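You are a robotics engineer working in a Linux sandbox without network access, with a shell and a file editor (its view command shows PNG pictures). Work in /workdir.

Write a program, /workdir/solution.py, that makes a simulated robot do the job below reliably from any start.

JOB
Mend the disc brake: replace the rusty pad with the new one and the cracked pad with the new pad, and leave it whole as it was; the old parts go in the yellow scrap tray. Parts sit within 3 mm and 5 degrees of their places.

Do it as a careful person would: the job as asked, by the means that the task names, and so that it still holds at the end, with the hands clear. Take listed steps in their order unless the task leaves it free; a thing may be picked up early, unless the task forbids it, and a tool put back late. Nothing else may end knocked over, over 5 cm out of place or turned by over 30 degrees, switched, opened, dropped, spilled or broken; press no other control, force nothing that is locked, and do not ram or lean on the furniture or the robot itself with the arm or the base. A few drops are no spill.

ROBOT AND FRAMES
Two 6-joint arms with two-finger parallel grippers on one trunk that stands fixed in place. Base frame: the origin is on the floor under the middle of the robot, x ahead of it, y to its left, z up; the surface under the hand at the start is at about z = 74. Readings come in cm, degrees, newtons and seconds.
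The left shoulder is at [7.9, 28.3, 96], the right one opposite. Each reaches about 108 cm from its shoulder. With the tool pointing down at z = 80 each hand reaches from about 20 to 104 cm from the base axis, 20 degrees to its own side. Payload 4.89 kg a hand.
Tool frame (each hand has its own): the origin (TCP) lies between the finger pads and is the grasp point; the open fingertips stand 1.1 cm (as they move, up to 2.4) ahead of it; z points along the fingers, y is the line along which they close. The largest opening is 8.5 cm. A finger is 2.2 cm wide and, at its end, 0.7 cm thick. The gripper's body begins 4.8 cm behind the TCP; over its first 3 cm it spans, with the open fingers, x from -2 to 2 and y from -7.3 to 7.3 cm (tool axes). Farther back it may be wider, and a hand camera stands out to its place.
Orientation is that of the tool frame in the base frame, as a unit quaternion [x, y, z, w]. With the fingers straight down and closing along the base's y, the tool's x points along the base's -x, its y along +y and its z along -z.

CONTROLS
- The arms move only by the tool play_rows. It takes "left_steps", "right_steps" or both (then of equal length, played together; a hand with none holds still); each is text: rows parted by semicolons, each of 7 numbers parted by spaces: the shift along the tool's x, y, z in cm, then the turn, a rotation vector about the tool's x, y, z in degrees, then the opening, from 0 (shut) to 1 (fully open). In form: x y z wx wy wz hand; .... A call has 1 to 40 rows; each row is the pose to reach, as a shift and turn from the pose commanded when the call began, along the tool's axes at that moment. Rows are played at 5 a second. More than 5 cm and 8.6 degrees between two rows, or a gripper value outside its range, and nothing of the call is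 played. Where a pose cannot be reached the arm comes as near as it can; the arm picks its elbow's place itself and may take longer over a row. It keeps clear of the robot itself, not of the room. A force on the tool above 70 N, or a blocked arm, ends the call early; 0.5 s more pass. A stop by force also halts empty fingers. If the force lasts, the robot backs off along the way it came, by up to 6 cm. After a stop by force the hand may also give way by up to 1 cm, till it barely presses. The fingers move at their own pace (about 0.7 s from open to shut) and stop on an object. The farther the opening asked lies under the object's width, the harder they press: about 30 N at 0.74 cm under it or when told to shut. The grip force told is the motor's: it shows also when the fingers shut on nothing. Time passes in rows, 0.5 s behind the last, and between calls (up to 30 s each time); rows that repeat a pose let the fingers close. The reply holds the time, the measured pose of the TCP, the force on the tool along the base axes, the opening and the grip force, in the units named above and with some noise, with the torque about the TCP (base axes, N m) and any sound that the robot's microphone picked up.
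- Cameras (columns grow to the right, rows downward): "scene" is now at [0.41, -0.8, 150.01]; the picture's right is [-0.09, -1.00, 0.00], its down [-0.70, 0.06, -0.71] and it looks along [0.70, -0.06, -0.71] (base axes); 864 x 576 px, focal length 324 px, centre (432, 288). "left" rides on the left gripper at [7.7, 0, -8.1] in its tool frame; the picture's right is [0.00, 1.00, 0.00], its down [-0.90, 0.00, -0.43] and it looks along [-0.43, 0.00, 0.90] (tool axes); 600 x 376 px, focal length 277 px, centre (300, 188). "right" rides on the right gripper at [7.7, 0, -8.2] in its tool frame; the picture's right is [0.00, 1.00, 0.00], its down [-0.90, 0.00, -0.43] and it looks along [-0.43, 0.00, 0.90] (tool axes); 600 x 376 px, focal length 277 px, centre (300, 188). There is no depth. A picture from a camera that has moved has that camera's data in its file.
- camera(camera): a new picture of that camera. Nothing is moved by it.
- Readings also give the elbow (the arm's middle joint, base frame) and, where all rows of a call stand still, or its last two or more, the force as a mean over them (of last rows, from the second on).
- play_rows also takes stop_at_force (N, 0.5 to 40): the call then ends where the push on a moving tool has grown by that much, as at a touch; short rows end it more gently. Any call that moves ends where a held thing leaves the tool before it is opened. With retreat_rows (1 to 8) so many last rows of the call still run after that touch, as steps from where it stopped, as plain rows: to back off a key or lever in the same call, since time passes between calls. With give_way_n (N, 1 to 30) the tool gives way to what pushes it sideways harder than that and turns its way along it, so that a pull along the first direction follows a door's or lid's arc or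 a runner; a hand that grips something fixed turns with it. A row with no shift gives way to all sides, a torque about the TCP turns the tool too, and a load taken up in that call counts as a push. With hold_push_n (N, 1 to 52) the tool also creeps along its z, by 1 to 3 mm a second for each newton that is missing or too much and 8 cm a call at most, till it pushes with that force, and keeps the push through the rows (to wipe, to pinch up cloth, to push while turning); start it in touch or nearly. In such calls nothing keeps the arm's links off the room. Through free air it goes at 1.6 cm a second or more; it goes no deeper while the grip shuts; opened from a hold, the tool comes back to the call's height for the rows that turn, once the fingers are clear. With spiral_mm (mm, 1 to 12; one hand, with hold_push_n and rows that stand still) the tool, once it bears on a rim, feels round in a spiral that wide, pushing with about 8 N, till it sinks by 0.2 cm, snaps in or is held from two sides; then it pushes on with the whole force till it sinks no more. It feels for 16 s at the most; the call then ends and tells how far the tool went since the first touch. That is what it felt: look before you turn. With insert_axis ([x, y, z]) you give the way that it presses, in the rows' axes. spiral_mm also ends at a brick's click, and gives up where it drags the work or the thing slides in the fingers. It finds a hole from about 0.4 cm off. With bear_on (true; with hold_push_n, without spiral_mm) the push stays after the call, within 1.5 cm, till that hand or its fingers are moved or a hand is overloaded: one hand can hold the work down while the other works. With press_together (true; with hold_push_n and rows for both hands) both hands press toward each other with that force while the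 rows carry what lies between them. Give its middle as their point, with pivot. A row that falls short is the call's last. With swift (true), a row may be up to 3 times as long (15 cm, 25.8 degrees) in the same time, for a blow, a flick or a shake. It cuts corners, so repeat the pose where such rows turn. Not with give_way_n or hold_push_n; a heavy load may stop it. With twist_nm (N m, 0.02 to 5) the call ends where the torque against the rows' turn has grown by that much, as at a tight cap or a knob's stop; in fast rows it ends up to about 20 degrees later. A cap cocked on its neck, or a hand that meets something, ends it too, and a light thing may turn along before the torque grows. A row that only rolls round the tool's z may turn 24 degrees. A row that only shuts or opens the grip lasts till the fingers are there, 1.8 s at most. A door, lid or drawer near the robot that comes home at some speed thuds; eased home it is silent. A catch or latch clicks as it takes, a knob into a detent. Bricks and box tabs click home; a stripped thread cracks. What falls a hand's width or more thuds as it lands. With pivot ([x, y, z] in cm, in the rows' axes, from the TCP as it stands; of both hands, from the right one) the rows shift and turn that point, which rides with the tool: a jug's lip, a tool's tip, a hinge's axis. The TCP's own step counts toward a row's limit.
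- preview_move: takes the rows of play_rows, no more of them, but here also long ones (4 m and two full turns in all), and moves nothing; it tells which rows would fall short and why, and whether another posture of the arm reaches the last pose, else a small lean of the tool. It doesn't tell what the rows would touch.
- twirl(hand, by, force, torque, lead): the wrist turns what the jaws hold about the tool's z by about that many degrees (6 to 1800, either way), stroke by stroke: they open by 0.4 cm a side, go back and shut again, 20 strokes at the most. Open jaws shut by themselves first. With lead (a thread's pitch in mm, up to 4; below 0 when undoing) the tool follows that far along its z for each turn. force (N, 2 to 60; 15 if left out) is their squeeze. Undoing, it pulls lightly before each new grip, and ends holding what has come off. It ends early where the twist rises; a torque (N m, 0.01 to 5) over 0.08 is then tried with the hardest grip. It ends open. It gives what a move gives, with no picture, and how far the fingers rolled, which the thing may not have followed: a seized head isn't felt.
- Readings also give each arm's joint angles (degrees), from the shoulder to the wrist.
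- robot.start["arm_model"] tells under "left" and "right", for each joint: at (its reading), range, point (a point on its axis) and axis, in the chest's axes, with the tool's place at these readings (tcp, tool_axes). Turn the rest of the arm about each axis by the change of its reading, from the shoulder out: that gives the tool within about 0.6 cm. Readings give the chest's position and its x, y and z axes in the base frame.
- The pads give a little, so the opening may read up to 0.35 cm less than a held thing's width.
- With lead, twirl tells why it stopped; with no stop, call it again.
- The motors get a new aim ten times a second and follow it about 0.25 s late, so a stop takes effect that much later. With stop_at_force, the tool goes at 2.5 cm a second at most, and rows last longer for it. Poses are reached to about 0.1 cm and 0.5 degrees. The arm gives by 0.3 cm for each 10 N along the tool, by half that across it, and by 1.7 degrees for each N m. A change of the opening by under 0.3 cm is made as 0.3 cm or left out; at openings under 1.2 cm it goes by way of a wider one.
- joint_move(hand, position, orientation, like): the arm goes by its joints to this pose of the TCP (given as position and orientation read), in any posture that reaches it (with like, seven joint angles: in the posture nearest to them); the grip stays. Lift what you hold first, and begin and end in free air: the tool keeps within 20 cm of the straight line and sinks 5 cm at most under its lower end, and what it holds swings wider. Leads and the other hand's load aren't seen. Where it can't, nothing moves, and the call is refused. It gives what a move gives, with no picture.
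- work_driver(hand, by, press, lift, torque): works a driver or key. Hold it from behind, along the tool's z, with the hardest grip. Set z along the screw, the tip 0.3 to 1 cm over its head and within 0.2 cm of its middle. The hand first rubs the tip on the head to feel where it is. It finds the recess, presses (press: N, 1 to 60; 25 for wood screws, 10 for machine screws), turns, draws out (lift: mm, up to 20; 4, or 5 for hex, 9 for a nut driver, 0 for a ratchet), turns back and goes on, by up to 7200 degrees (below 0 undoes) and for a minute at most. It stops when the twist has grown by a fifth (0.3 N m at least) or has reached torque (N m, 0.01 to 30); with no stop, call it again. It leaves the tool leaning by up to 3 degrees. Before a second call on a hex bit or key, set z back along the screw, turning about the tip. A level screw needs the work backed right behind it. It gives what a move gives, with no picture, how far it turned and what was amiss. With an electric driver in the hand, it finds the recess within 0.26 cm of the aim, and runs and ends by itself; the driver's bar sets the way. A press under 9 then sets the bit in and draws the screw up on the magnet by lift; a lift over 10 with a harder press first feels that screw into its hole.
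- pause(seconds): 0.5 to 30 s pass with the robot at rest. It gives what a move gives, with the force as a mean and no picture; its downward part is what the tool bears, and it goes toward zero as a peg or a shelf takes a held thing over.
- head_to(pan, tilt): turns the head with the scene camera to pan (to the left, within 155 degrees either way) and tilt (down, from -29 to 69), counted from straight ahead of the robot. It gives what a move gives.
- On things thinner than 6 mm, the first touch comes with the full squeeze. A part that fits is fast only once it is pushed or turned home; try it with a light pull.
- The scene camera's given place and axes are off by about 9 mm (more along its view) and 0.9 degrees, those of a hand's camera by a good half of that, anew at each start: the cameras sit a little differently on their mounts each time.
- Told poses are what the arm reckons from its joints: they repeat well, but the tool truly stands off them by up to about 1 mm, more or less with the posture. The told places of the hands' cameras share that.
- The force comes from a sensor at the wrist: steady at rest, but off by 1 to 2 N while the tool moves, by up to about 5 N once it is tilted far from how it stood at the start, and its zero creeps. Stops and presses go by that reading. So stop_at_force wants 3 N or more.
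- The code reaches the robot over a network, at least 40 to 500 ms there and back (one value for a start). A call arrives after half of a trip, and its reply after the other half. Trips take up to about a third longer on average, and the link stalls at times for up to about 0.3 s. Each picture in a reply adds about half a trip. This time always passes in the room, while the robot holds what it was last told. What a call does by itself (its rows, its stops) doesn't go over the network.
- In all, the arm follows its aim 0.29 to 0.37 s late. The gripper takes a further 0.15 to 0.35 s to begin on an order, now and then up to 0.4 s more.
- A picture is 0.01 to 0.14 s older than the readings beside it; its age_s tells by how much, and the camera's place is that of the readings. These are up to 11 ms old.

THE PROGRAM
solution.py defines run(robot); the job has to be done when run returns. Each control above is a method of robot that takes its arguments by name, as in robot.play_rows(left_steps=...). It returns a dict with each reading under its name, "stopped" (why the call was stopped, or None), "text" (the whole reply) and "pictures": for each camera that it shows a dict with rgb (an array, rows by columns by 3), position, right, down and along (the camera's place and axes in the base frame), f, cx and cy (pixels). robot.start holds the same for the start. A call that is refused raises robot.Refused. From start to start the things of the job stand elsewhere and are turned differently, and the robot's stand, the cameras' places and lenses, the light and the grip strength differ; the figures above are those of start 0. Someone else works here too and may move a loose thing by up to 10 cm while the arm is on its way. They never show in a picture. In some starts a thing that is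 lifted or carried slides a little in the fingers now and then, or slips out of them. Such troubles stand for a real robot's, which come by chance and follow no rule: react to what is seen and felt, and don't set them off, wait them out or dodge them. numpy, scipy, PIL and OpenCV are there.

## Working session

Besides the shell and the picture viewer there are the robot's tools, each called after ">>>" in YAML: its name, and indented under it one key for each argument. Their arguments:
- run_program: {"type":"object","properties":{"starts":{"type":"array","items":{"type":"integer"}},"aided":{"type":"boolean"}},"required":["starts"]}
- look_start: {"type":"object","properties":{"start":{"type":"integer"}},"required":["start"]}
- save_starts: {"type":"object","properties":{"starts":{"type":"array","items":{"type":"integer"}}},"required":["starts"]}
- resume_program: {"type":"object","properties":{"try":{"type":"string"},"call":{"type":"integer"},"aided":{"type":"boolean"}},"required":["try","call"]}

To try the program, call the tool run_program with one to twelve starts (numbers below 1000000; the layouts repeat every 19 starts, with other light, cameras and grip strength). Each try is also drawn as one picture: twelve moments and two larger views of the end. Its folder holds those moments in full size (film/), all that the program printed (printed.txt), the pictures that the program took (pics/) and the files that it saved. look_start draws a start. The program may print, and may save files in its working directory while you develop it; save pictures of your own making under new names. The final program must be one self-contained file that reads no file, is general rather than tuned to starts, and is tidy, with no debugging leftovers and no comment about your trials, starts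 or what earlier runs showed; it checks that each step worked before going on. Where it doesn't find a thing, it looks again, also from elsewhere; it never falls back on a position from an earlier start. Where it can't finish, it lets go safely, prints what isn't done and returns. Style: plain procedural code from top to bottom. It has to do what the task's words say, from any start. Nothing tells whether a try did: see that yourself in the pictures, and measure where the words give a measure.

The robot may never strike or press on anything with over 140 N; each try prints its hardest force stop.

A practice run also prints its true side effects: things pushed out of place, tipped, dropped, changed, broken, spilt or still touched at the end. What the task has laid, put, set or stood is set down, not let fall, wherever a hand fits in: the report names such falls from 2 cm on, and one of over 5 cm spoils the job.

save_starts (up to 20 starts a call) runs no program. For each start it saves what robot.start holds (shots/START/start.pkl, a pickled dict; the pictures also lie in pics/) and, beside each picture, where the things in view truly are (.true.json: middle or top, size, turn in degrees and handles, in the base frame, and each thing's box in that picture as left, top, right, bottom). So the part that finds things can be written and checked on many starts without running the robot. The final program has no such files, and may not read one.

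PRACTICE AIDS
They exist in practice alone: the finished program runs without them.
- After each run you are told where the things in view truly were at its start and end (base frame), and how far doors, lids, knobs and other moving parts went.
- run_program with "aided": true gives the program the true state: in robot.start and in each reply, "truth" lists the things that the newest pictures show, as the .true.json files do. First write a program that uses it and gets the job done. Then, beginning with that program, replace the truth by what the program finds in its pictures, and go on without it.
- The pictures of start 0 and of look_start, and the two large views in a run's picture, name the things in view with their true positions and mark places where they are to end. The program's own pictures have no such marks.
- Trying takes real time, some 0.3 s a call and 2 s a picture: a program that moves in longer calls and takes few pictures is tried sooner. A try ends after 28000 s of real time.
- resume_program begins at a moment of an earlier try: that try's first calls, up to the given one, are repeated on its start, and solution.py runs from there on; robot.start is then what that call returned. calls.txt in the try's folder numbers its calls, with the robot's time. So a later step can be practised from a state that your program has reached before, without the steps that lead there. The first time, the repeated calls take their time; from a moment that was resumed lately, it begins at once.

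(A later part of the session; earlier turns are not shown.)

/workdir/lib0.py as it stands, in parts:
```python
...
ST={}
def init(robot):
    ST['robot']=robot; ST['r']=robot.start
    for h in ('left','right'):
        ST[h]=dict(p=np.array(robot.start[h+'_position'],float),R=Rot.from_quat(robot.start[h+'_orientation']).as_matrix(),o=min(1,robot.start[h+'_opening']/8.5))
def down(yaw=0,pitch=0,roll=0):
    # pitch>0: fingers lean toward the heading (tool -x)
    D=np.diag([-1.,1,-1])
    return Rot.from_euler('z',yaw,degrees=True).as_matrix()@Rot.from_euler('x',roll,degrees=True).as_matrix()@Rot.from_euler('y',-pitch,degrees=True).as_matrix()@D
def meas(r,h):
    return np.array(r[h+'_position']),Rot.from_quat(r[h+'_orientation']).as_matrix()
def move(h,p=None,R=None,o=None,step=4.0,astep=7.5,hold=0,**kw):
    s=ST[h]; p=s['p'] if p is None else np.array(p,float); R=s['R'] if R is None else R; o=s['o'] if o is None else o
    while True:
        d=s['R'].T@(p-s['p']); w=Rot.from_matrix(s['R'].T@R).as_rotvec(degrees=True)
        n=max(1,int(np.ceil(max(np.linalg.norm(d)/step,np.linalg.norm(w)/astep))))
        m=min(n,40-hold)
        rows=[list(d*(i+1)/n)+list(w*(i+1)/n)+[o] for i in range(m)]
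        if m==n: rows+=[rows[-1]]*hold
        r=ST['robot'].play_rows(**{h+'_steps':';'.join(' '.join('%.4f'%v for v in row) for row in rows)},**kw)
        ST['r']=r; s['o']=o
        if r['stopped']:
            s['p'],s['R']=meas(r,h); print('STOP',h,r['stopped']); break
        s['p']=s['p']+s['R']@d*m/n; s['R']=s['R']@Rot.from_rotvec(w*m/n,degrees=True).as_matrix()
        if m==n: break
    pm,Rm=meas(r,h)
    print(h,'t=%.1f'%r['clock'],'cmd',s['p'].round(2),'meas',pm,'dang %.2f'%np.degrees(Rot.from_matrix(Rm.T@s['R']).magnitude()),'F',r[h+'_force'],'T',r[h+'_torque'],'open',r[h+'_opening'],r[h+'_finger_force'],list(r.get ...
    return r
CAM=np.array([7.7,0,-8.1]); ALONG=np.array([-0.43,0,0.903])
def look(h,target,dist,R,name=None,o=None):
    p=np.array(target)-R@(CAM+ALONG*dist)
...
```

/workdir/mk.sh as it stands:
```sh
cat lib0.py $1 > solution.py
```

>>> run_program:
  starts: [0]

```text
start 0: the program ran to its end; ended at 44 s after 25 calls; force stops 0; side effects: none; picture: runs/002_start0/film.png
truly, at the start (base frame, cm): red brake caliper middle [79.2, 14.1, 78.6], turned 84.0 degrees; new pad middle [81.5, 30.4, 78.9], turned 90.0 degrees; new pad middle [81.5, 24.6, 78.9], turned -90.0 degrees; pad spring middle [79.2, 14.1, 83.4], turned -96.0 degrees; pad pin middle [77.2, 13.5, 82.4], turned -96.0 degrees; pad pin middle [81.1, 13.1, 82.4], turned -96.0 degrees; rusty pad middle [79.4, 15.4, 81.1], turned 84.0 degrees; cracked pad middle [79.1, 12.7, 81.1], turned -96.0 degrees; yellow scrap tray top [73.6, -23.2, 74.4], turned -83.0 degrees; yellow scrap tray middle [73.6, -23.2, 75.5], turned -83.0 degrees; dowel pin middle [69.0, -42.0, 75.9], turned -90.0 degrees; relief plunger middle [74.0, -42.0, 75.6],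 turned -90.0 degrees; dowel pin middle [69.0, -46.0, 75.9], turned -90.0 degrees; relief spring middle [74.0, -46.0, 75.8], turned -90.0 degrees; idler spindle middle [69.0, -50.5, 76.2], turned -90.0 degrees; drive gear middle [74.0, -50.5, 78.2], turned -90.0 degrees
truly, at the end (base frame, cm): red brake caliper middle [79.2, 14.1, 78.6], turned 84.0 degrees; new pad middle [81.5, 24.6, 78.9], turned -90.0 degrees; pad spring middle [79.2, 14.1, 83.4], turned -96.0 degrees; pad pin middle [77.2, 13.5, 82.4], turned -96.0 degrees; rusty pad middle [79.4, 15.4, 81.1], turned 84.0 degrees; cracked pad middle [79.1, 12.7, 81.1], turned -96.0 degrees; yellow scrap tray top [73.6, -23.2, 74.4], turned -83.0 degrees; yellow scrap tray middle [73.6, -23.2, 75.5], turned -83.0 degrees; dowel pin middle [69.0, -42.0, 75.9], turned -90.0 degrees; dowel pin middle [69.0, -46.0, 75.9], turned -90.0 degrees; idler spindle middle [69.0, -50.5, 76.2], turned -90.0 degrees; relief plunger middle [74.0, -42.0, 75.6], turned -90.0 degrees; drive gear middle [74.0, -50.5, 78.2], turned -90.0 degrees; relief spring middle [74.0, -46.0, 75.8], turned -90.0 degrees; brake leaflet middle [109.5, -5.2, 87.3], turned -88.0 degrees; pump cover middle [86.0, -43.5, 75.3], turned -90.0 degrees
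] T [-0.05, 0.1, -0.04] open 8.52 0.0 []
clock: 7.1
left_position: [85.79, -2.98, 97.17]
left_orientation: [-0.001, 0.939, 0.0, 0.343]
left_force: [0.1, 0.5, 1.2]
left_torque: [-0.05, 0.1, -0.04]
left_opening: 8.52
left_finger_force: 0.0
left_joint angles: [25.2, 50.0, 0.0, 60.5, 147.7, 106.0, 19.9]
left_elbow: [35.1, 27.52, 123.31]
right_position: [55.0, -39.98, 105.01]
right_orientation: [0.001, 1.0, 0.001, 0.001]
right_force: [0.2, -0.1, 0.4]
right_torque: [0.02, 0.01, 0.0]
right_opening: 8.52
right_finger_force: 0.1
right_joint angles: [-13.5, -1.3, 0.0, 105.0, 103.8, 89.9, -13.4]
right_elbow: [5.21, -41.1, 138.5]
left joints allow a turn about the tool's z of: [190.0, -150.0]
chest position: [0.01, -0.01, 96.0]
chest axes: [[1.0, -0.0001, 0.0], [0.0001, 1.0, 0.0], [0.0, 0.0, 1.0]]
head pan, tilt: [-5.1, 45.0]
left t=9.7 cmd [ 70.  14. 105.] meas [ 69.94  14.06 105.  ] dang 0.41 F [-0.3, -0.3, 0.3] T [0.07, -0.03, -0.01] open 8.52 0.1 []
left t=11.8 cmd [82.59 13.74 90.41] meas [81.06 13.85 92.18] dang 3.39 F [0.4, -0.7, -0.5] T [0.12, 0.07, -0.05] open 8.52 0.1 []
left t=13.9 cmd [79.59 14.06 90.25] meas [78.02 14.13 91.84] dang 3.27 F [0.2, 0.2, 0.2] T [-0.01, 0.01, 0.0] open 8.52 0.0 []
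left t=16.0 cmd [74.2  14.63 91.65] meas [72.59 14.6  93.  ] dang 3.15 F [0.5, 0.4, 1.0] T [-0.05, 0.11, -0.02] open 8.52 0.0 []
left t=18.1 cmd [ 79.  14. 100.] meas [ 76.97  14.11 101.53] dang 3.34 F [-0.3, 0.2, 0.1] T [-0.03, -0.04, 0.0] open 8.52 0.0 []
left t=21.3 cmd [79.05 12.65 91.02] meas [77.49 12.69 92.52] dang 3.37 F [-0.1, -0.6, 0.4] T [0.09, -0.01, 0.0] open 8.52 0.1 []
left t=25.0 cmd [ 79.  14. 100.] meas [ 76.95  14.08 101.49] dang 3.42 F [0.4, 0.4, -0.2] T [-0.04, 0.06, -0.01] open 8.52 0.1 []
left t=28.4 cmd [79.35 15.55 91.02] meas [77.73 15.65 92.56] dang 2.98 F [0.2, -0.2, 0.4] T [0.05, 0.04, 0.03] open 8.52 0.0 []
left t=32.3 cmd [ 79.  24. 100.] meas [ 76.84  24.07 101.5 ] dang 3.23 F [-0.2, 0.1, 0.2] T [0.01, -0.03, -0.01] open 8.52 0.0 []
left t=33.9 cmd [81.46 27.5  88.15] meas [79.9  27.53 89.78] dang 3.06 F [0.4, -0.2, 0.5] T [0.06, 0.05, 0.02] open 8.52 0.1 []
left t=37.8 cmd [81.5  30.12 89.65] meas [79.74 30.13 91.21] dang 3.51 F [0.3, -0.2, -0.3] T [0.03, 0.04, 0.0] open 8.52 0.0 []
left t=41.7 cmd [ 70.  -4. 100.] meas [ 68.07  -4.02 101.01] dang 3.20 F [-0.2, -0.1, 0.1] T [0.02, -0.01, 0.0] open 8.52 0.1 []
left t=43.5 cmd [69.82 -5.   82.35] meas [68.95 -5.15 83.5 ] dang 3.06 F [-0.1, -0.4, 0.0] T [0.07, 0.0, 0.0] open 8.52 0.1 []
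```

```bash
cd /workdir; ls runs/002_start0 runs/002_start0/*/; cat runs/002_start0/calls.txt | cut -c1-200 | head; cat > mont.py <<'E'
import sys
from PIL import Image
out=sys.argv[1]; sc=float(sys.argv[2]); cols=int(sys.argv[3]); fs=sys.argv[4:]
ims=[Image.open(f).convert('RGB') for f in fs]
w,h=int(ims[0].width*sc),int(ims[0].height*sc)
W=Image.new('RGB',(w*cols,h*((len(ims)+cols-1)//cols)))
for i,im in enumerate(ims): W.paste(im.resize((w,h),Image.LANCZOS),((i%cols)*w,(i//cols)*h))
W.save(out)
E
cd runs/002_start0; python3 -c "
from PIL import Image
Image.open('sheet.png').rotate(180).resize((1800,1128),Image.LANCZOS).save('/workdir/v/a.png')"; python3 ../../mont.py /workdir/v/b.png 1.6 2 top.png top0.png front.png side1.png side2.png rack.png
```

```text
runs/002_start0:
block.pkl
block.png
calls.txt
film
film.png
front.pkl
front.png
pics
printed.txt
rack.pkl
rack.png
rack2.pkl
rack2.png
sheet.pkl
sheet.png
side1.pkl
side1.png
side2.pkl
side2.png
solution.py
top.pkl
top.png
top0.pkl
top0.png

runs/002_start0/film/:
00_0s.png
01_7s.png
02_7s.png
03_14s.png
04_21s.png
05_21s.png
06_28s.png
07_28s.png
08_34s.png
09_42s.png
10_42s.png
11_44s.png

runs/002_start0/pics/:
000_left.json
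000_left.png
000_right.json
000_right.png
000_scene.json
000_scene.png
005_left.json
005_left.png
008_left.json
008_left.png
011_left.json
011_left.png
013_left.json
013_left.png
017_left.json
017_left.png
021_left.json
021_left.png
025_left.json
025_left.png
027_left.json
027_left.png
031_left.json
031_left.png
1 2.0 s play_rows
2 4.4 s play_rows
3 7.1 s play_rows
4 7.3 s camera
5 9.7 s play_rows
6 11.8 s play_rows
7 12.0 s camera
8 13.9 s play_rows
9 14.1 s camera
10 16.0 s play_rows
```

View /workdir/v/a.png

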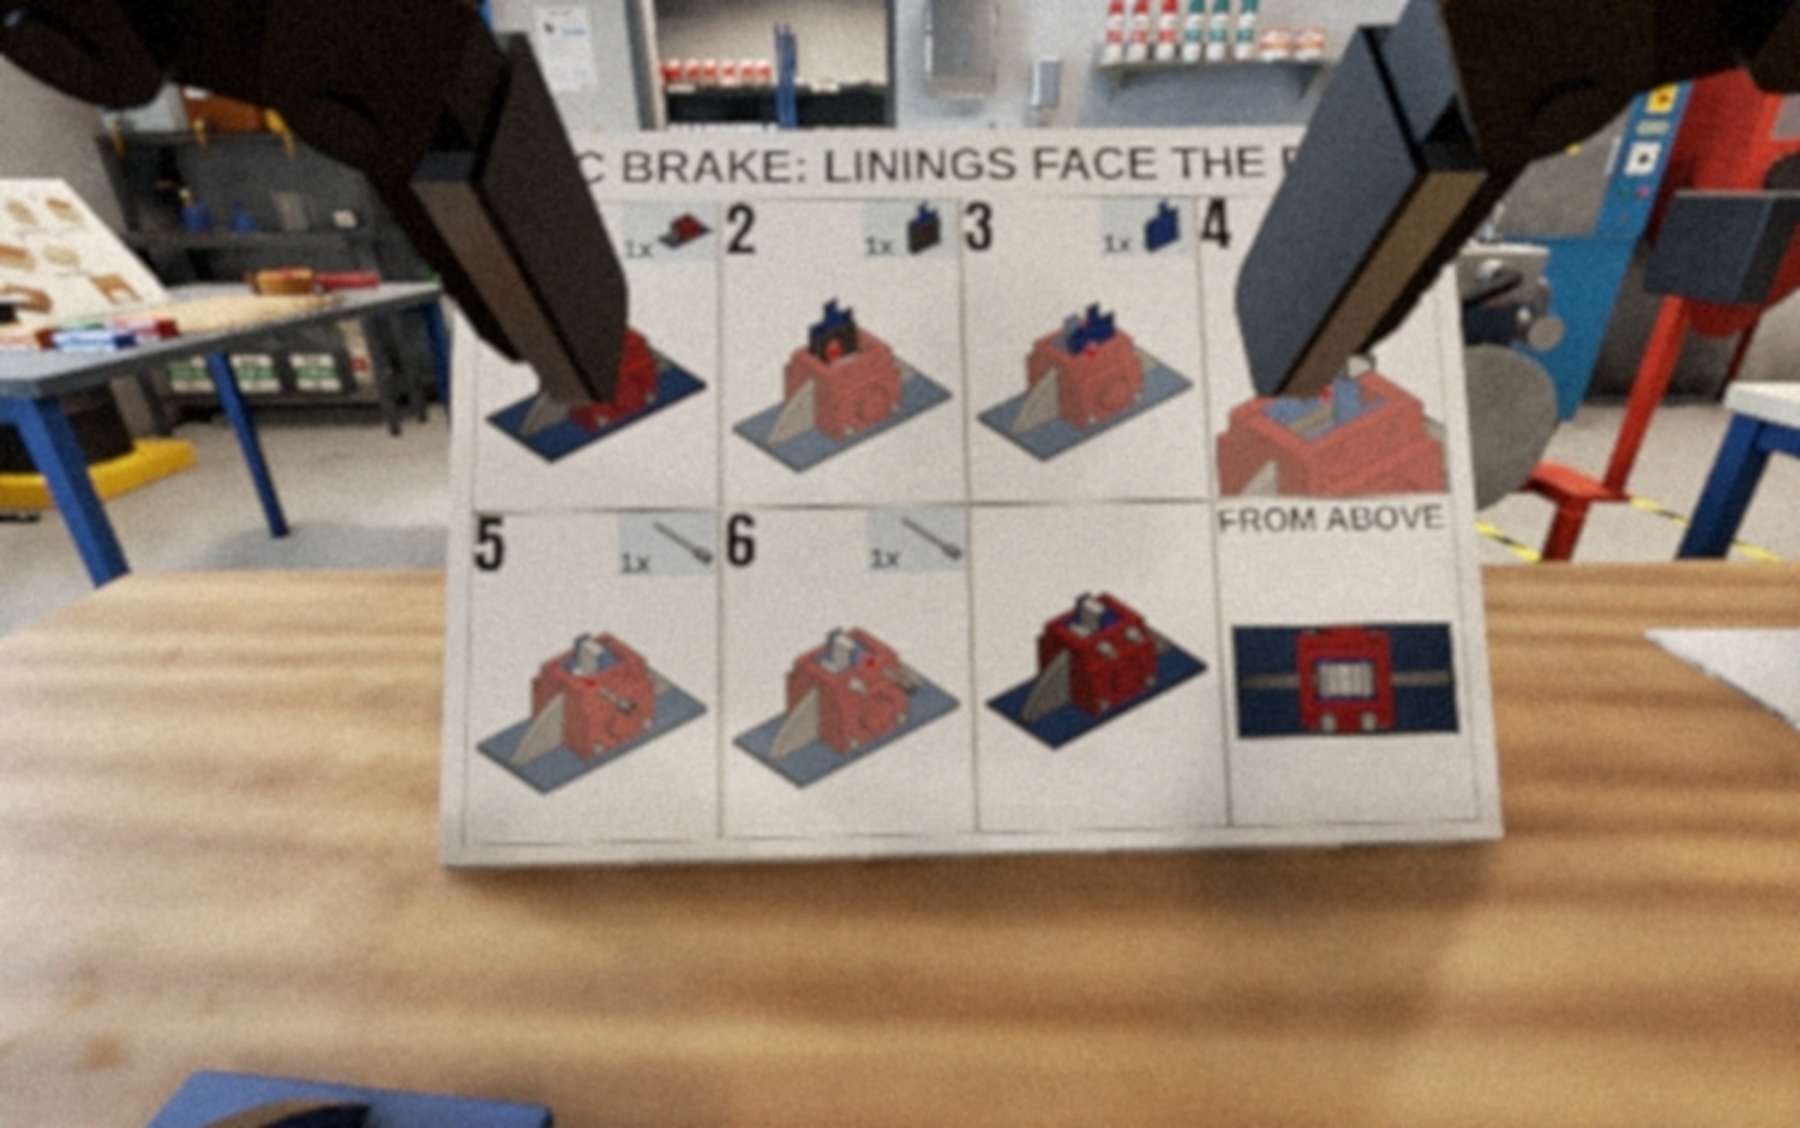

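View /workdir/v/b.png

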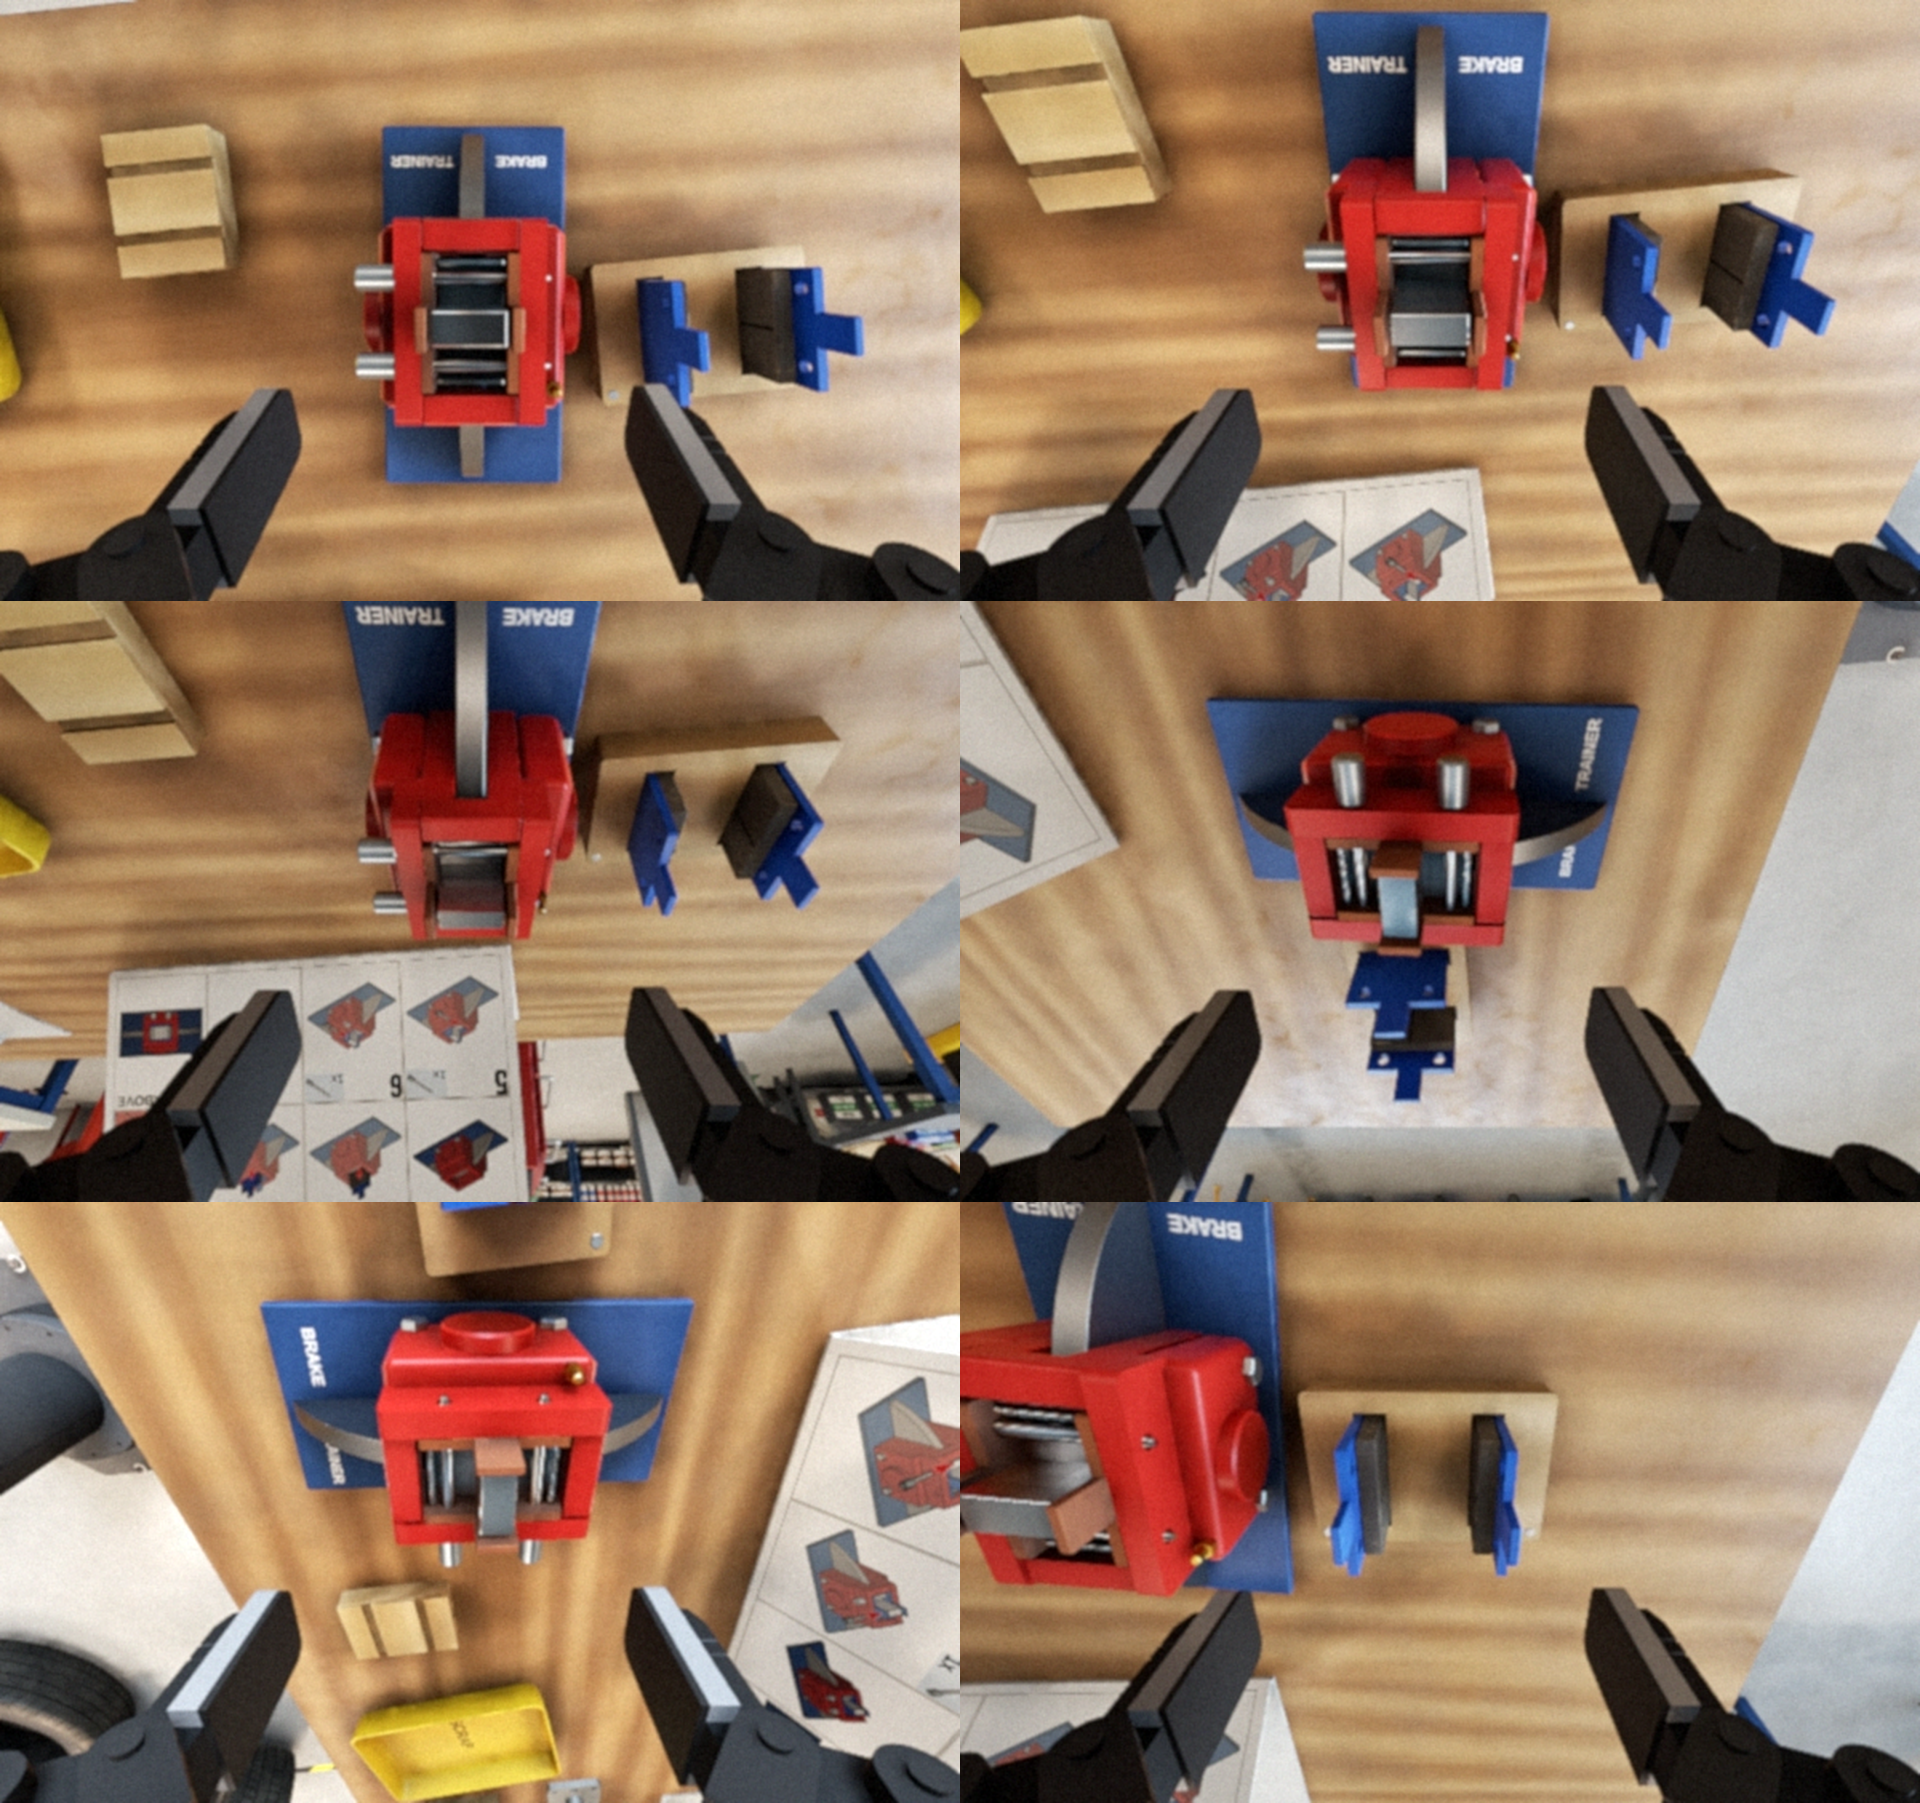

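```bash
cd /workdir; cat > tools.py <<'E'
import numpy as np, cv2, pickle, json
from PIL import Image
from scipy.spatial.transform import Rotation as Rot
def load(f,cam=None):
    if f.endswith('.pkl'):
        r=pickle.load(open(f,'rb')); return r['pictures'][cam or list(r['pictures'])[0]]
    p=json.load(open(f[:-4]+'.json')); p['rgb']=np.array(Image.open(f).convert('RGB')); return p
def proj(p,X):
    d=np.asarray(X,float)-np.array(p['position']); z=d@np.array(p['along'])
    return np.stack([p['cx']+p['f']*(d@np.array(p['right']))/z,p['cy']+p['f']*(d@np.array(p['down']))/z],-1)
def frame(x,y,th,z=0):
    T=np.eye(4); T[:3,:3]=Rot.from_euler('z',th,degrees=True).as_matrix(); T[:3,3]=[x,y,z]; return T
def rect(p,T,axis,val,ra,rb,s=60,grid=1):
    # plane with coordinate 'axis' = val; the other two axes are a (right) and b (up)
    oa=[i for i in range(3) if i!=axis]
    a=np.arange(ra[0],ra[1],1/s); b=np.arange(rb[1],rb[0],-1/s)
    A,B=np.meshgrid(a,b); X=np.zeros(A.shape+(3,)); X[...,oa[0]]=A; X[...,oa[1]]=B; X[...,axis]=val
    uv=(proj(p,X@T[:3,:3].T+T[:3,3])-0.5).astype(np.float32)
    im=cv2.remap(p['rgb'],uv[...,0],uv[...,1],cv2.INTER_CUBIC)
    ov=im.copy()
    for k in np.arange(np.ceil(ra[0]),ra[1],grid):
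        x=int(round((k-ra[0])*s)); cv2.line(ov,(x,0),(x,im.shape[0]),(0,255,0),1); cv2.putText(im,'%g'%k,(x+2,12),0,.45,(255,255,0),1);cv2.putText(ov,'%g'%k,(x+2,12),0,.45,(255,255,0),1)
    for k in np.arange(np.ceil(rb[0]),rb[1],grid):
        y=int(round((rb[1]-k)*s)); cv2.line(ov,(0,y),(im.shape[1],y),(0,255,0),1); cv2.putText(im,'%g'%k,(2,y-2),0,.45,(255,255,0),1);cv2.putText(ov,'%g'%k,(2,y-2),0,.45,(255,255,0),1)
    return cv2.addWeighted(im,.7,ov,.3,0)
def tile(ims,cols,out):
    h=max(i.shape[0] for i in ims); w=max(i.shape[1] for i in ims)
    W=np.zeros((h*((len(ims)+cols-1)//cols),w*cols,3),np.uint8)
    for k,i in enumerate(ims): W[(k//cols)*h:(k//cols)*h+i.shape[0],(k%cols)*w:(k%cols)*w+i.shape[1]]=i
    Image.fromarray(W).save(out)
E
python3 -c "
from tools import *
T=frame(79.2,14.1,-6); d='runs/002_start0/'
ims=[rect(load(d+n+'.pkl'),T,2,83.3,(-6,6),(-6.5,5.5),60) for n in ['top','top0','side1','side2']]
tile(ims,2,'v/a.png')
"; cat runs/002_start0/pics/008_left.json
```

```text
{"position": [77.04, 14.2, 102.73], "right": [0.0919, 0.9958, -0.0026], "down": [0.9937, -0.0915, 0.0657], "along": [0.0652, -0.0086, -0.9979], "f": 277.2, "cx": 300.0, "cy": 188.0, "age_s": 0.015}
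```

View /workdir/v/a.png

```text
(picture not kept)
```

```bash
cd /workdir; ls; cat > kin.py <<'E'
import numpy as np, pickle
from scipy.spatial.transform import Rotation as Rot
class Arm:
    def __init__(s,start,h):
        m=start['arm_model'][h]; s.m=m
        s.idx=[i for i in range(7) if np.linalg.norm(m['axis'][i])>0.5]
        s.ax=np.array(m['axis'])[s.idx]; s.ax/=np.linalg.norm(s.ax,axis=1)[:,None]
        s.pt=np.array(m['point'])[s.idx]+np.array(start['chest position']); s.at=np.array(m['at'])[s.idx]; s.rng=np.array(m['range'])[s.idx]
        s.p0=np.array(m['tcp'])+np.array(start['chest position']); s.R0=np.array(m['tool_axes']).T
    def fk(s,q):
        R=np.eye(3); t=np.zeros(3); A=[];P=[]
        for a,p,d in zip(s.ax,s.pt,np.radians(q-s.at)):
            A.append(R@a); P.append(R@p+t)
            Ri=Rot.from_rotvec(a*d).as_matrix(); t=t+R@(p-Ri@p); R=R@Ri
        return R@s.p0+t,R@s.R0,np.array(A),np.array(P)
    def ik(s,p,R,q=None):
        q=(s.at if q is None else q).copy()
        for it in range(60):
            pp,RR,A,P=s.fk(q)
            e=np.r_[p-pp,20*Rot.from_matrix(R@RR.T).as_rotvec()]
            if np.linalg.norm(e)<0.01: return q
            J=np.r_[np.cross(A,pp-P).T,20*A.T]
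            d=np.degrees(np.linalg.solve(J.T@J+0.5*np.eye(6),J.T@e))
            q=np.clip(q+d*min(1,15/np.abs(d).max()),s.rng[:,0],s.rng[:,1])
        return None
E
cat > reach.py <<'E'
from kin import *
import json
from lib0 import down
from tools import frame
for s in range(19):
    st=pickle.load(open(f'shots/{s}/start.pkl','rb'))
    th={}
    for c in ['scene','left','right']:
        for t in json.load(open(f'shots/{s}/pics/000_{c}.true.json'))['things']:
            if 'centre' in t: th.setdefault(t['name'],t)
    c=th['red brake caliper']; a=c['yaw']-90; T=frame(*c['centre'][:2],a)
    W=lambda *x:T[:3,:3]@np.array(x)+T[:3,3]
    out='%2d %s %4d '%(s,c['centre'][:2],a)
    for h in ('left','right'):
        A=Arm(st,h)
        def e(p,R):
            q=A.ik(p,R); return '  -' if q is None else '%3d'%q[2]
        out+=' | '+h[0]+' pad:'+' '.join(e(W(0,0,94),down(a,t)) for t in (0,15,30))
        out+=' pin:'+' '.join(e(W(2,-4.3,84),down(a+90,t))+'/'+e(W(2,-13,84),down(a+90,t)) for t in (0,30,60))
    print(out)
E
python3 reach.py
```

```text
e1.py
lib0.py
mk.sh
mont.py
pics
runs
shots
solution.py
start0
summ.py
tools.py
v
 0 [79.2, 14.1]   -6  | l pad: 60  76  88 pin: 58/ 48  44/ 24  17/  - | r pad:  -  27  46 pin: 17/ 45  53/ 66  64/ 75
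 1 [83.8, 12.2]   21  | l pad: 44  60  72 pin: 36/  -   -/  -   -/  - | r pad:  -  21  47 pin:  -/  -   -/  -   -/  -
 2 [83.8, 13.0]  -21  | l pad: 45  65  80 pin: 46/ 43  43/ 34  36/ 15 | r pad:  -   -  22 pin:  -/ 43  52/ 70  64/ 80
 3 [77.1, -4.9]    4  | l pad: 37  56  69 pin: 27/  -   -/  -   -/  - | r pad: 54  71  83 pin: 61/ 67  70/ 73  75/ 74
 4 [82.6, 3.1]    6  | l pad: 34  55  68 pin: 24/  -   -/  -   -/  - | r pad: 15  47  63 pin: 29/ 42  47/ 52  54/ 56
 5 [83.4, -0.9]   22  | l pad: 18  41  54 pin:  -/  -   -/  -   -/  - | r pad: 25  53  69 pin: 28/ 28  28/ 19  14/  -
 6 [84.4, 11.5]  -19  | l pad: 41  63  77 pin: 41/ 36  35/ 21  22/  - | r pad:  -   -  27 pin:  -/ 42  52/ 69  63/ 78
 7 [85.5, 15.6]   -7  | l pad: 43  63  77 pin: 40/ 29  22/  -   -/  - | r pad:  -   -  15 pin:  -/ 10  29/ 49  45/ 60
 8 [83.5, -9.6]  -37  | l pad:  -  32  54 pin:  -/  -   -/  -   -/  - | r pad: 42  54  62 pin: 58/ 76  83/ 96  92/104
 9 [85.7, 13.9]  -43  | l pad: 40  60  74 pin: 47/ 56  60/ 64  62/ 65 | r pad:  -   -   - pin:  -/ 46  56/ 77  69/ 88
10 [78.7, 11.4]   -6  | l pad: 58  75  87 pin: 56/ 45  40/ 13   -/  - | r pad:  -  37  53 pin: 30/ 51  58/ 70  68/ 78
11 [85.0, 5.3]   15  | l pad: 28  49  63 pin: 10/  -   -/  -   -/  - | r pad:  -  36  56 pin:  -/ 11  19/ 22  24/ 16
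12 [83.6, -1.9]   -4  | l pad: 12  46  62 pin:  -/  -   -/  -   -/  - | r pad: 27  51  65 pin: 39/ 53  58/ 65  66/ 71
13 [78.2, 10.9]    0  | l pad: 59  75  87 pin: 56/ 42  33/  -   -/  - | r pad:  6  42  58 pin: 31/ 49  56/ 65  65/ 73
14 [82.3, 8.4]   -4  | l pad: 44  64  77 pin: 40/ 21   -/  -   -/  - | r pad:  -  34  51 pin: 20/ 43  51/ 62  61/ 70
15 [87.5, 10.9]    4  | l pad: 27  52  67 pin: 16/  -   -/  -   -/  - | r pad:  -   -  33 pin:  -/  -   2/ 28  30/ 39
16 [80.6, 19.0]   -8  | l pad: 60  77  90 pin: 60/ 53  50/ 37  35/  - | r pad:  -   -  24 pin:  -/ 31  42/ 59  55/ 69
17 [86.2, 4.3]    2  | l pad: 17  47  63 pin:  -/  -   -/  -   -/  - | r pad:  -  31  51 pin:  -/ 29  37/ 46  47/ 52
18 [83.2, 9.5]    6  | l pad: 43  61  74 pin: 36/  -   -/  -   -/  - | r pad:  -  30  51 pin:  -/ 27  35/ 44  46/ 51
```

```bash
cd /workdir; python3 - <<'E'
s=open('lib0.py').read()
s=s.replace("""        if m==n: break
""","""        pm,Rm=meas(r,h)
        if np.linalg.norm(pm-s['p'])>0.6 and np.linalg.norm(r[h+'_force'])<5:
            print('SHORT',h,pm-s['p'],r['text'][:300] if 'short' in r['text'] else ''); s['p'],s['R']=pm,Rm; break
        if m==n: break
""")
s=s.replace("list(r.get('pictures',{})))","[l for l in r['text'].split('\\n') if not l.startswith(('left','right','chest','head','clock'))])")
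s+='''
def frame(x,y,th,z=0):
    T=np.eye(4); T[:3,:3]=Rot.from_euler('z',th,degrees=True).as_matrix(); T[:3,3]=[x,y,z]; return T
def at(T,*x): return T[:3,:3]@np.array(x,float)+T[:3,3]
def truth(r,words=('pad','caliper')):
    t=r.get('truth')
    if t is None: return
    if isinstance(t,dict): t=t.get('things',t)
    for th in t:
        if any(w in th['name'] for w in words) and 'centre' in th: print('      ',th['name'],th['centre'],th['yaw'],th['tilt'])
def shot(h,name):
    r=ST['robot'].camera(camera=h); pickle.dump(r,open(name+'.pkl','wb')); Image.fromarray(r['pictures'][h]['rgb']).save(name+'.png'); truth(r); return r
'''
open('lib0.py','w').write(s)
E
cat > e2.py <<'E'

def run(robot):
    init(robot)
    T=frame(79.2,14.1,-6); a=-6
    move('left',[60,45,108],down())
    R=down(a+90,30); z=R[:,2]
    g=at(T,-2,-4.75,82.4)-z*1.75
    move('right',g-8*z,R,0.35,hold=2)
    shot('right','a0')
    move('right',g,R,step=1,hold=2,stop_at_force=6)
    shot('right','a1')
    move('right',o=0,hold=5)
    shot('right','a2')
    v=T[:3,1]
    for d in [0.1,0.2,0.3,0.45,0.6,0.8,1,1.5,2,3,4,5,5.5,6,6.5,7,7.5,8.5]:
        move('right',g-v*d,step=0.5,hold=2)
        if d in (1,4,6,8.5): shot('right','b%g'%d)
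    print(ST['r']['text'])
E
sh mk.sh e2.py
```

```text
(no output)
```

>>> run_program:
  starts: [0]
  aided: true

```text
start 0: the program ran to its end; ended at 43 s after 29 calls; force stops 0; side effects: bp pin a is still touched; picture: runs/003_start0/film.png
truly, at the start (base frame, cm): red brake caliper middle [79.2, 14.1, 78.6], turned 84.0 degrees; new pad middle [81.5, 30.4, 78.9], turned 90.0 degrees; new pad middle [81.5, 24.6, 78.9], turned -90.0 degrees; pad spring middle [79.2, 14.1, 83.4], turned -96.0 degrees; pad pin middle [77.2, 13.5, 82.4], turned -96.0 degrees; pad pin middle [81.1, 13.1, 82.4], turned -96.0 degrees; rusty pad middle [79.4, 15.4, 81.1], turned 84.0 degrees; cracked pad middle [79.1, 12.7, 81.1], turned -96.0 degrees; yellow scrap tray top [73.6, -23.2, 74.4], turned -83.0 degrees; yellow scrap tray middle [73.6, -23.2, 75.5], turned -83.0 degrees; dowel pin middle [69.0, -42.0, 75.9], turned -90.0 degrees; relief plunger middle [74.0, -42.0, 75.6], turned -90.0 degrees; dowel pin middle [69.0, -46.0, 75.9], turned -90.0 degrees; relief spring middle [74.0, -46.0, 75.8], turned -90.0 degrees; idler spindle middle [69.0, -50.5, 76.2], turned -90.0 degrees; drive gear middle [74.0, -50.5, 78.2], turned -90.0 degrees
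truly, at the end (base frame, cm): red brake caliper middle [78.0, 6.3, 78.6], turned 85.0 degrees; new pad middle [81.5, 30.4, 78.9], turned 90.0 degrees; new pad middle [81.5, 24.6, 78.9], turned -90.0 degrees; pad spring middle [78.1, 6.4, 83.4], turned -94.0 degrees; pad pin middle [76.0, 5.6, 82.4], turned -11.0 degrees; pad pin middle [80.0, 5.3, 82.4], turned -94.0 degrees; rusty pad middle [78.1, 7.7, 81.1], turned 86.0 degrees; cracked pad middle [78.0, 4.9, 81.1], turned -94.0 degrees; yellow scrap tray top [73.6, -23.2, 74.4], turned -83.0 degrees; yellow scrap tray middle [73.6, -23.2, 75.5], turned -83.0 degrees; brake leaflet middle [109.5, -5.2, 87.3], turned -88.0 degrees
       cracked pad [78.5, 9.3, 81.1] -94.0 0
right t=32.8 cmd [76.1   3.74 83.92] meas [75.95  4.1  83.92] dang 0.83 F [1.2, 8.3, 1.5] T [0.18, 0.12, 0.18] open 1.2 29.5 []
right t=34.3 cmd [76.05  3.25 83.92] meas [75.91  3.65 83.93] dang 0.61 F [2.5, 10.6, 0.2] T [0.04, 0.14, 0.19] open 1.2 30.0 []
right t=35.9 cmd [76.    2.75 83.92] meas [75.87  3.16 83.93] dang 0.87 F [1.8, 10.1, 1.9] T [0.18, 0.12, 0.17] open 1.2 29.5 []
       red brake caliper [78.3, 8.7, 78.6] 85.0 90
       new pad [81.5, 30.4, 78.9] 90.0 0
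       new pad [81.5, 24.6, 78.9] -90.0 0
       pad spring [78.3, 8.8, 83.4] -94.0 0
       pad pin [76.2, 8.0, 82.4] -13.0 90
       pad pin [80.2, 7.8, 82.4] -94.0 90
       rusty pad [78.4, 10.1, 81.1] 86.0 0
       cracked pad [78.2, 7.4, 81.1] -94.0 0
right t=37.8 cmd [75.94  2.25 83.92] meas [75.82  2.64 83.94] dang 0.69 F [1.9, 9.8, 1.0] T [0.03, 0.1, 0.14] open 1.2 29.8 []
right t=39.3 cmd [75.89  1.75 83.92] meas [75.77  2.22 83.9 ] dang 0.90 F [2.6, 10.2, 1.7] T [0.19, 0.08, 0.16] open 1.2 30.0 []
right t=40.9 cmd [75.84  1.26 83.92] meas [75.72  1.75 83.92] dang 0.84 F [2.6, 10.8, 0.4] T [0.09, 0.08, 0.14] open 1.2 29.7 []
right t=42.8 cmd [75.73  0.26 83.92] meas [75.61  0.7  83.95] dang 0.84 F [1.9, 10.1, 1.5] T [0.09, 0.08, 0.15] open 1.2 29.6 []
       red brake caliper [78.0, 6.3, 78.6] 84.0 90
       new pad [81.5, 30.4, 78.9] 90.0 0
       new pad [81.5, 24.6, 78.9] -90.0 0
       pad spring [78.1, 6.4, 83.4] -94.0 0
       pad pin [76.0, 5.6, 82.4] -12.0 90
       pad pin [80.0, 5.3, 82.4] -94.0 90
       rusty pad [78.1, 7.7, 81.1] 86.0 0
       cracked pad [78.0, 4.9, 81.1] -94.0 0
clock: 42.8
left_position: [60.02, 45.03, 107.99]
left_orientation: [0.0, 1.0, 0.0, -0.001]
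left_force: [0.1, -0.5, -0.1]
left_mean force: [0.23, -0.44, -0.03]
left_torque: [0.06, 0.0, 0.0]
left_opening: 8.52
left_finger_force: 0.0
left_joint angles: [-17.5, 5.0, 0.0, 94.0, 98.9, 90.0, -17.5]
left_elbow: [9.81, 42.48, 138.3]
right_position: [75.61, 0.7, 83.95]
right_orientation: [-0.648, 0.714, 0.179, 0.194]
right_force: [1.9, 10.1, 1.5]
right_mean force: [1.88, 9.87, 1.52]
right_torque: [0.09, 0.08, 0.15]
right_opening: 1.2
right_finger_force: 29.6
right_joint angles: [13.6, 47.5, 0.0, 76.3, 134.7, 61.2, -68.0]
right_elbow: [36.3, -33.91, 124.71]
right joints allow a turn about the tool's z of: [240.0, -100.0]
chest position: [0.01, 0.01, 96.0]
chest axes: [[1.0, 0.0, 0.0], [0.0, 1.0, -0.0002], [0.0, 0.0002, 1.0]]
head pan, tilt: [-5.1, 45.0]
```

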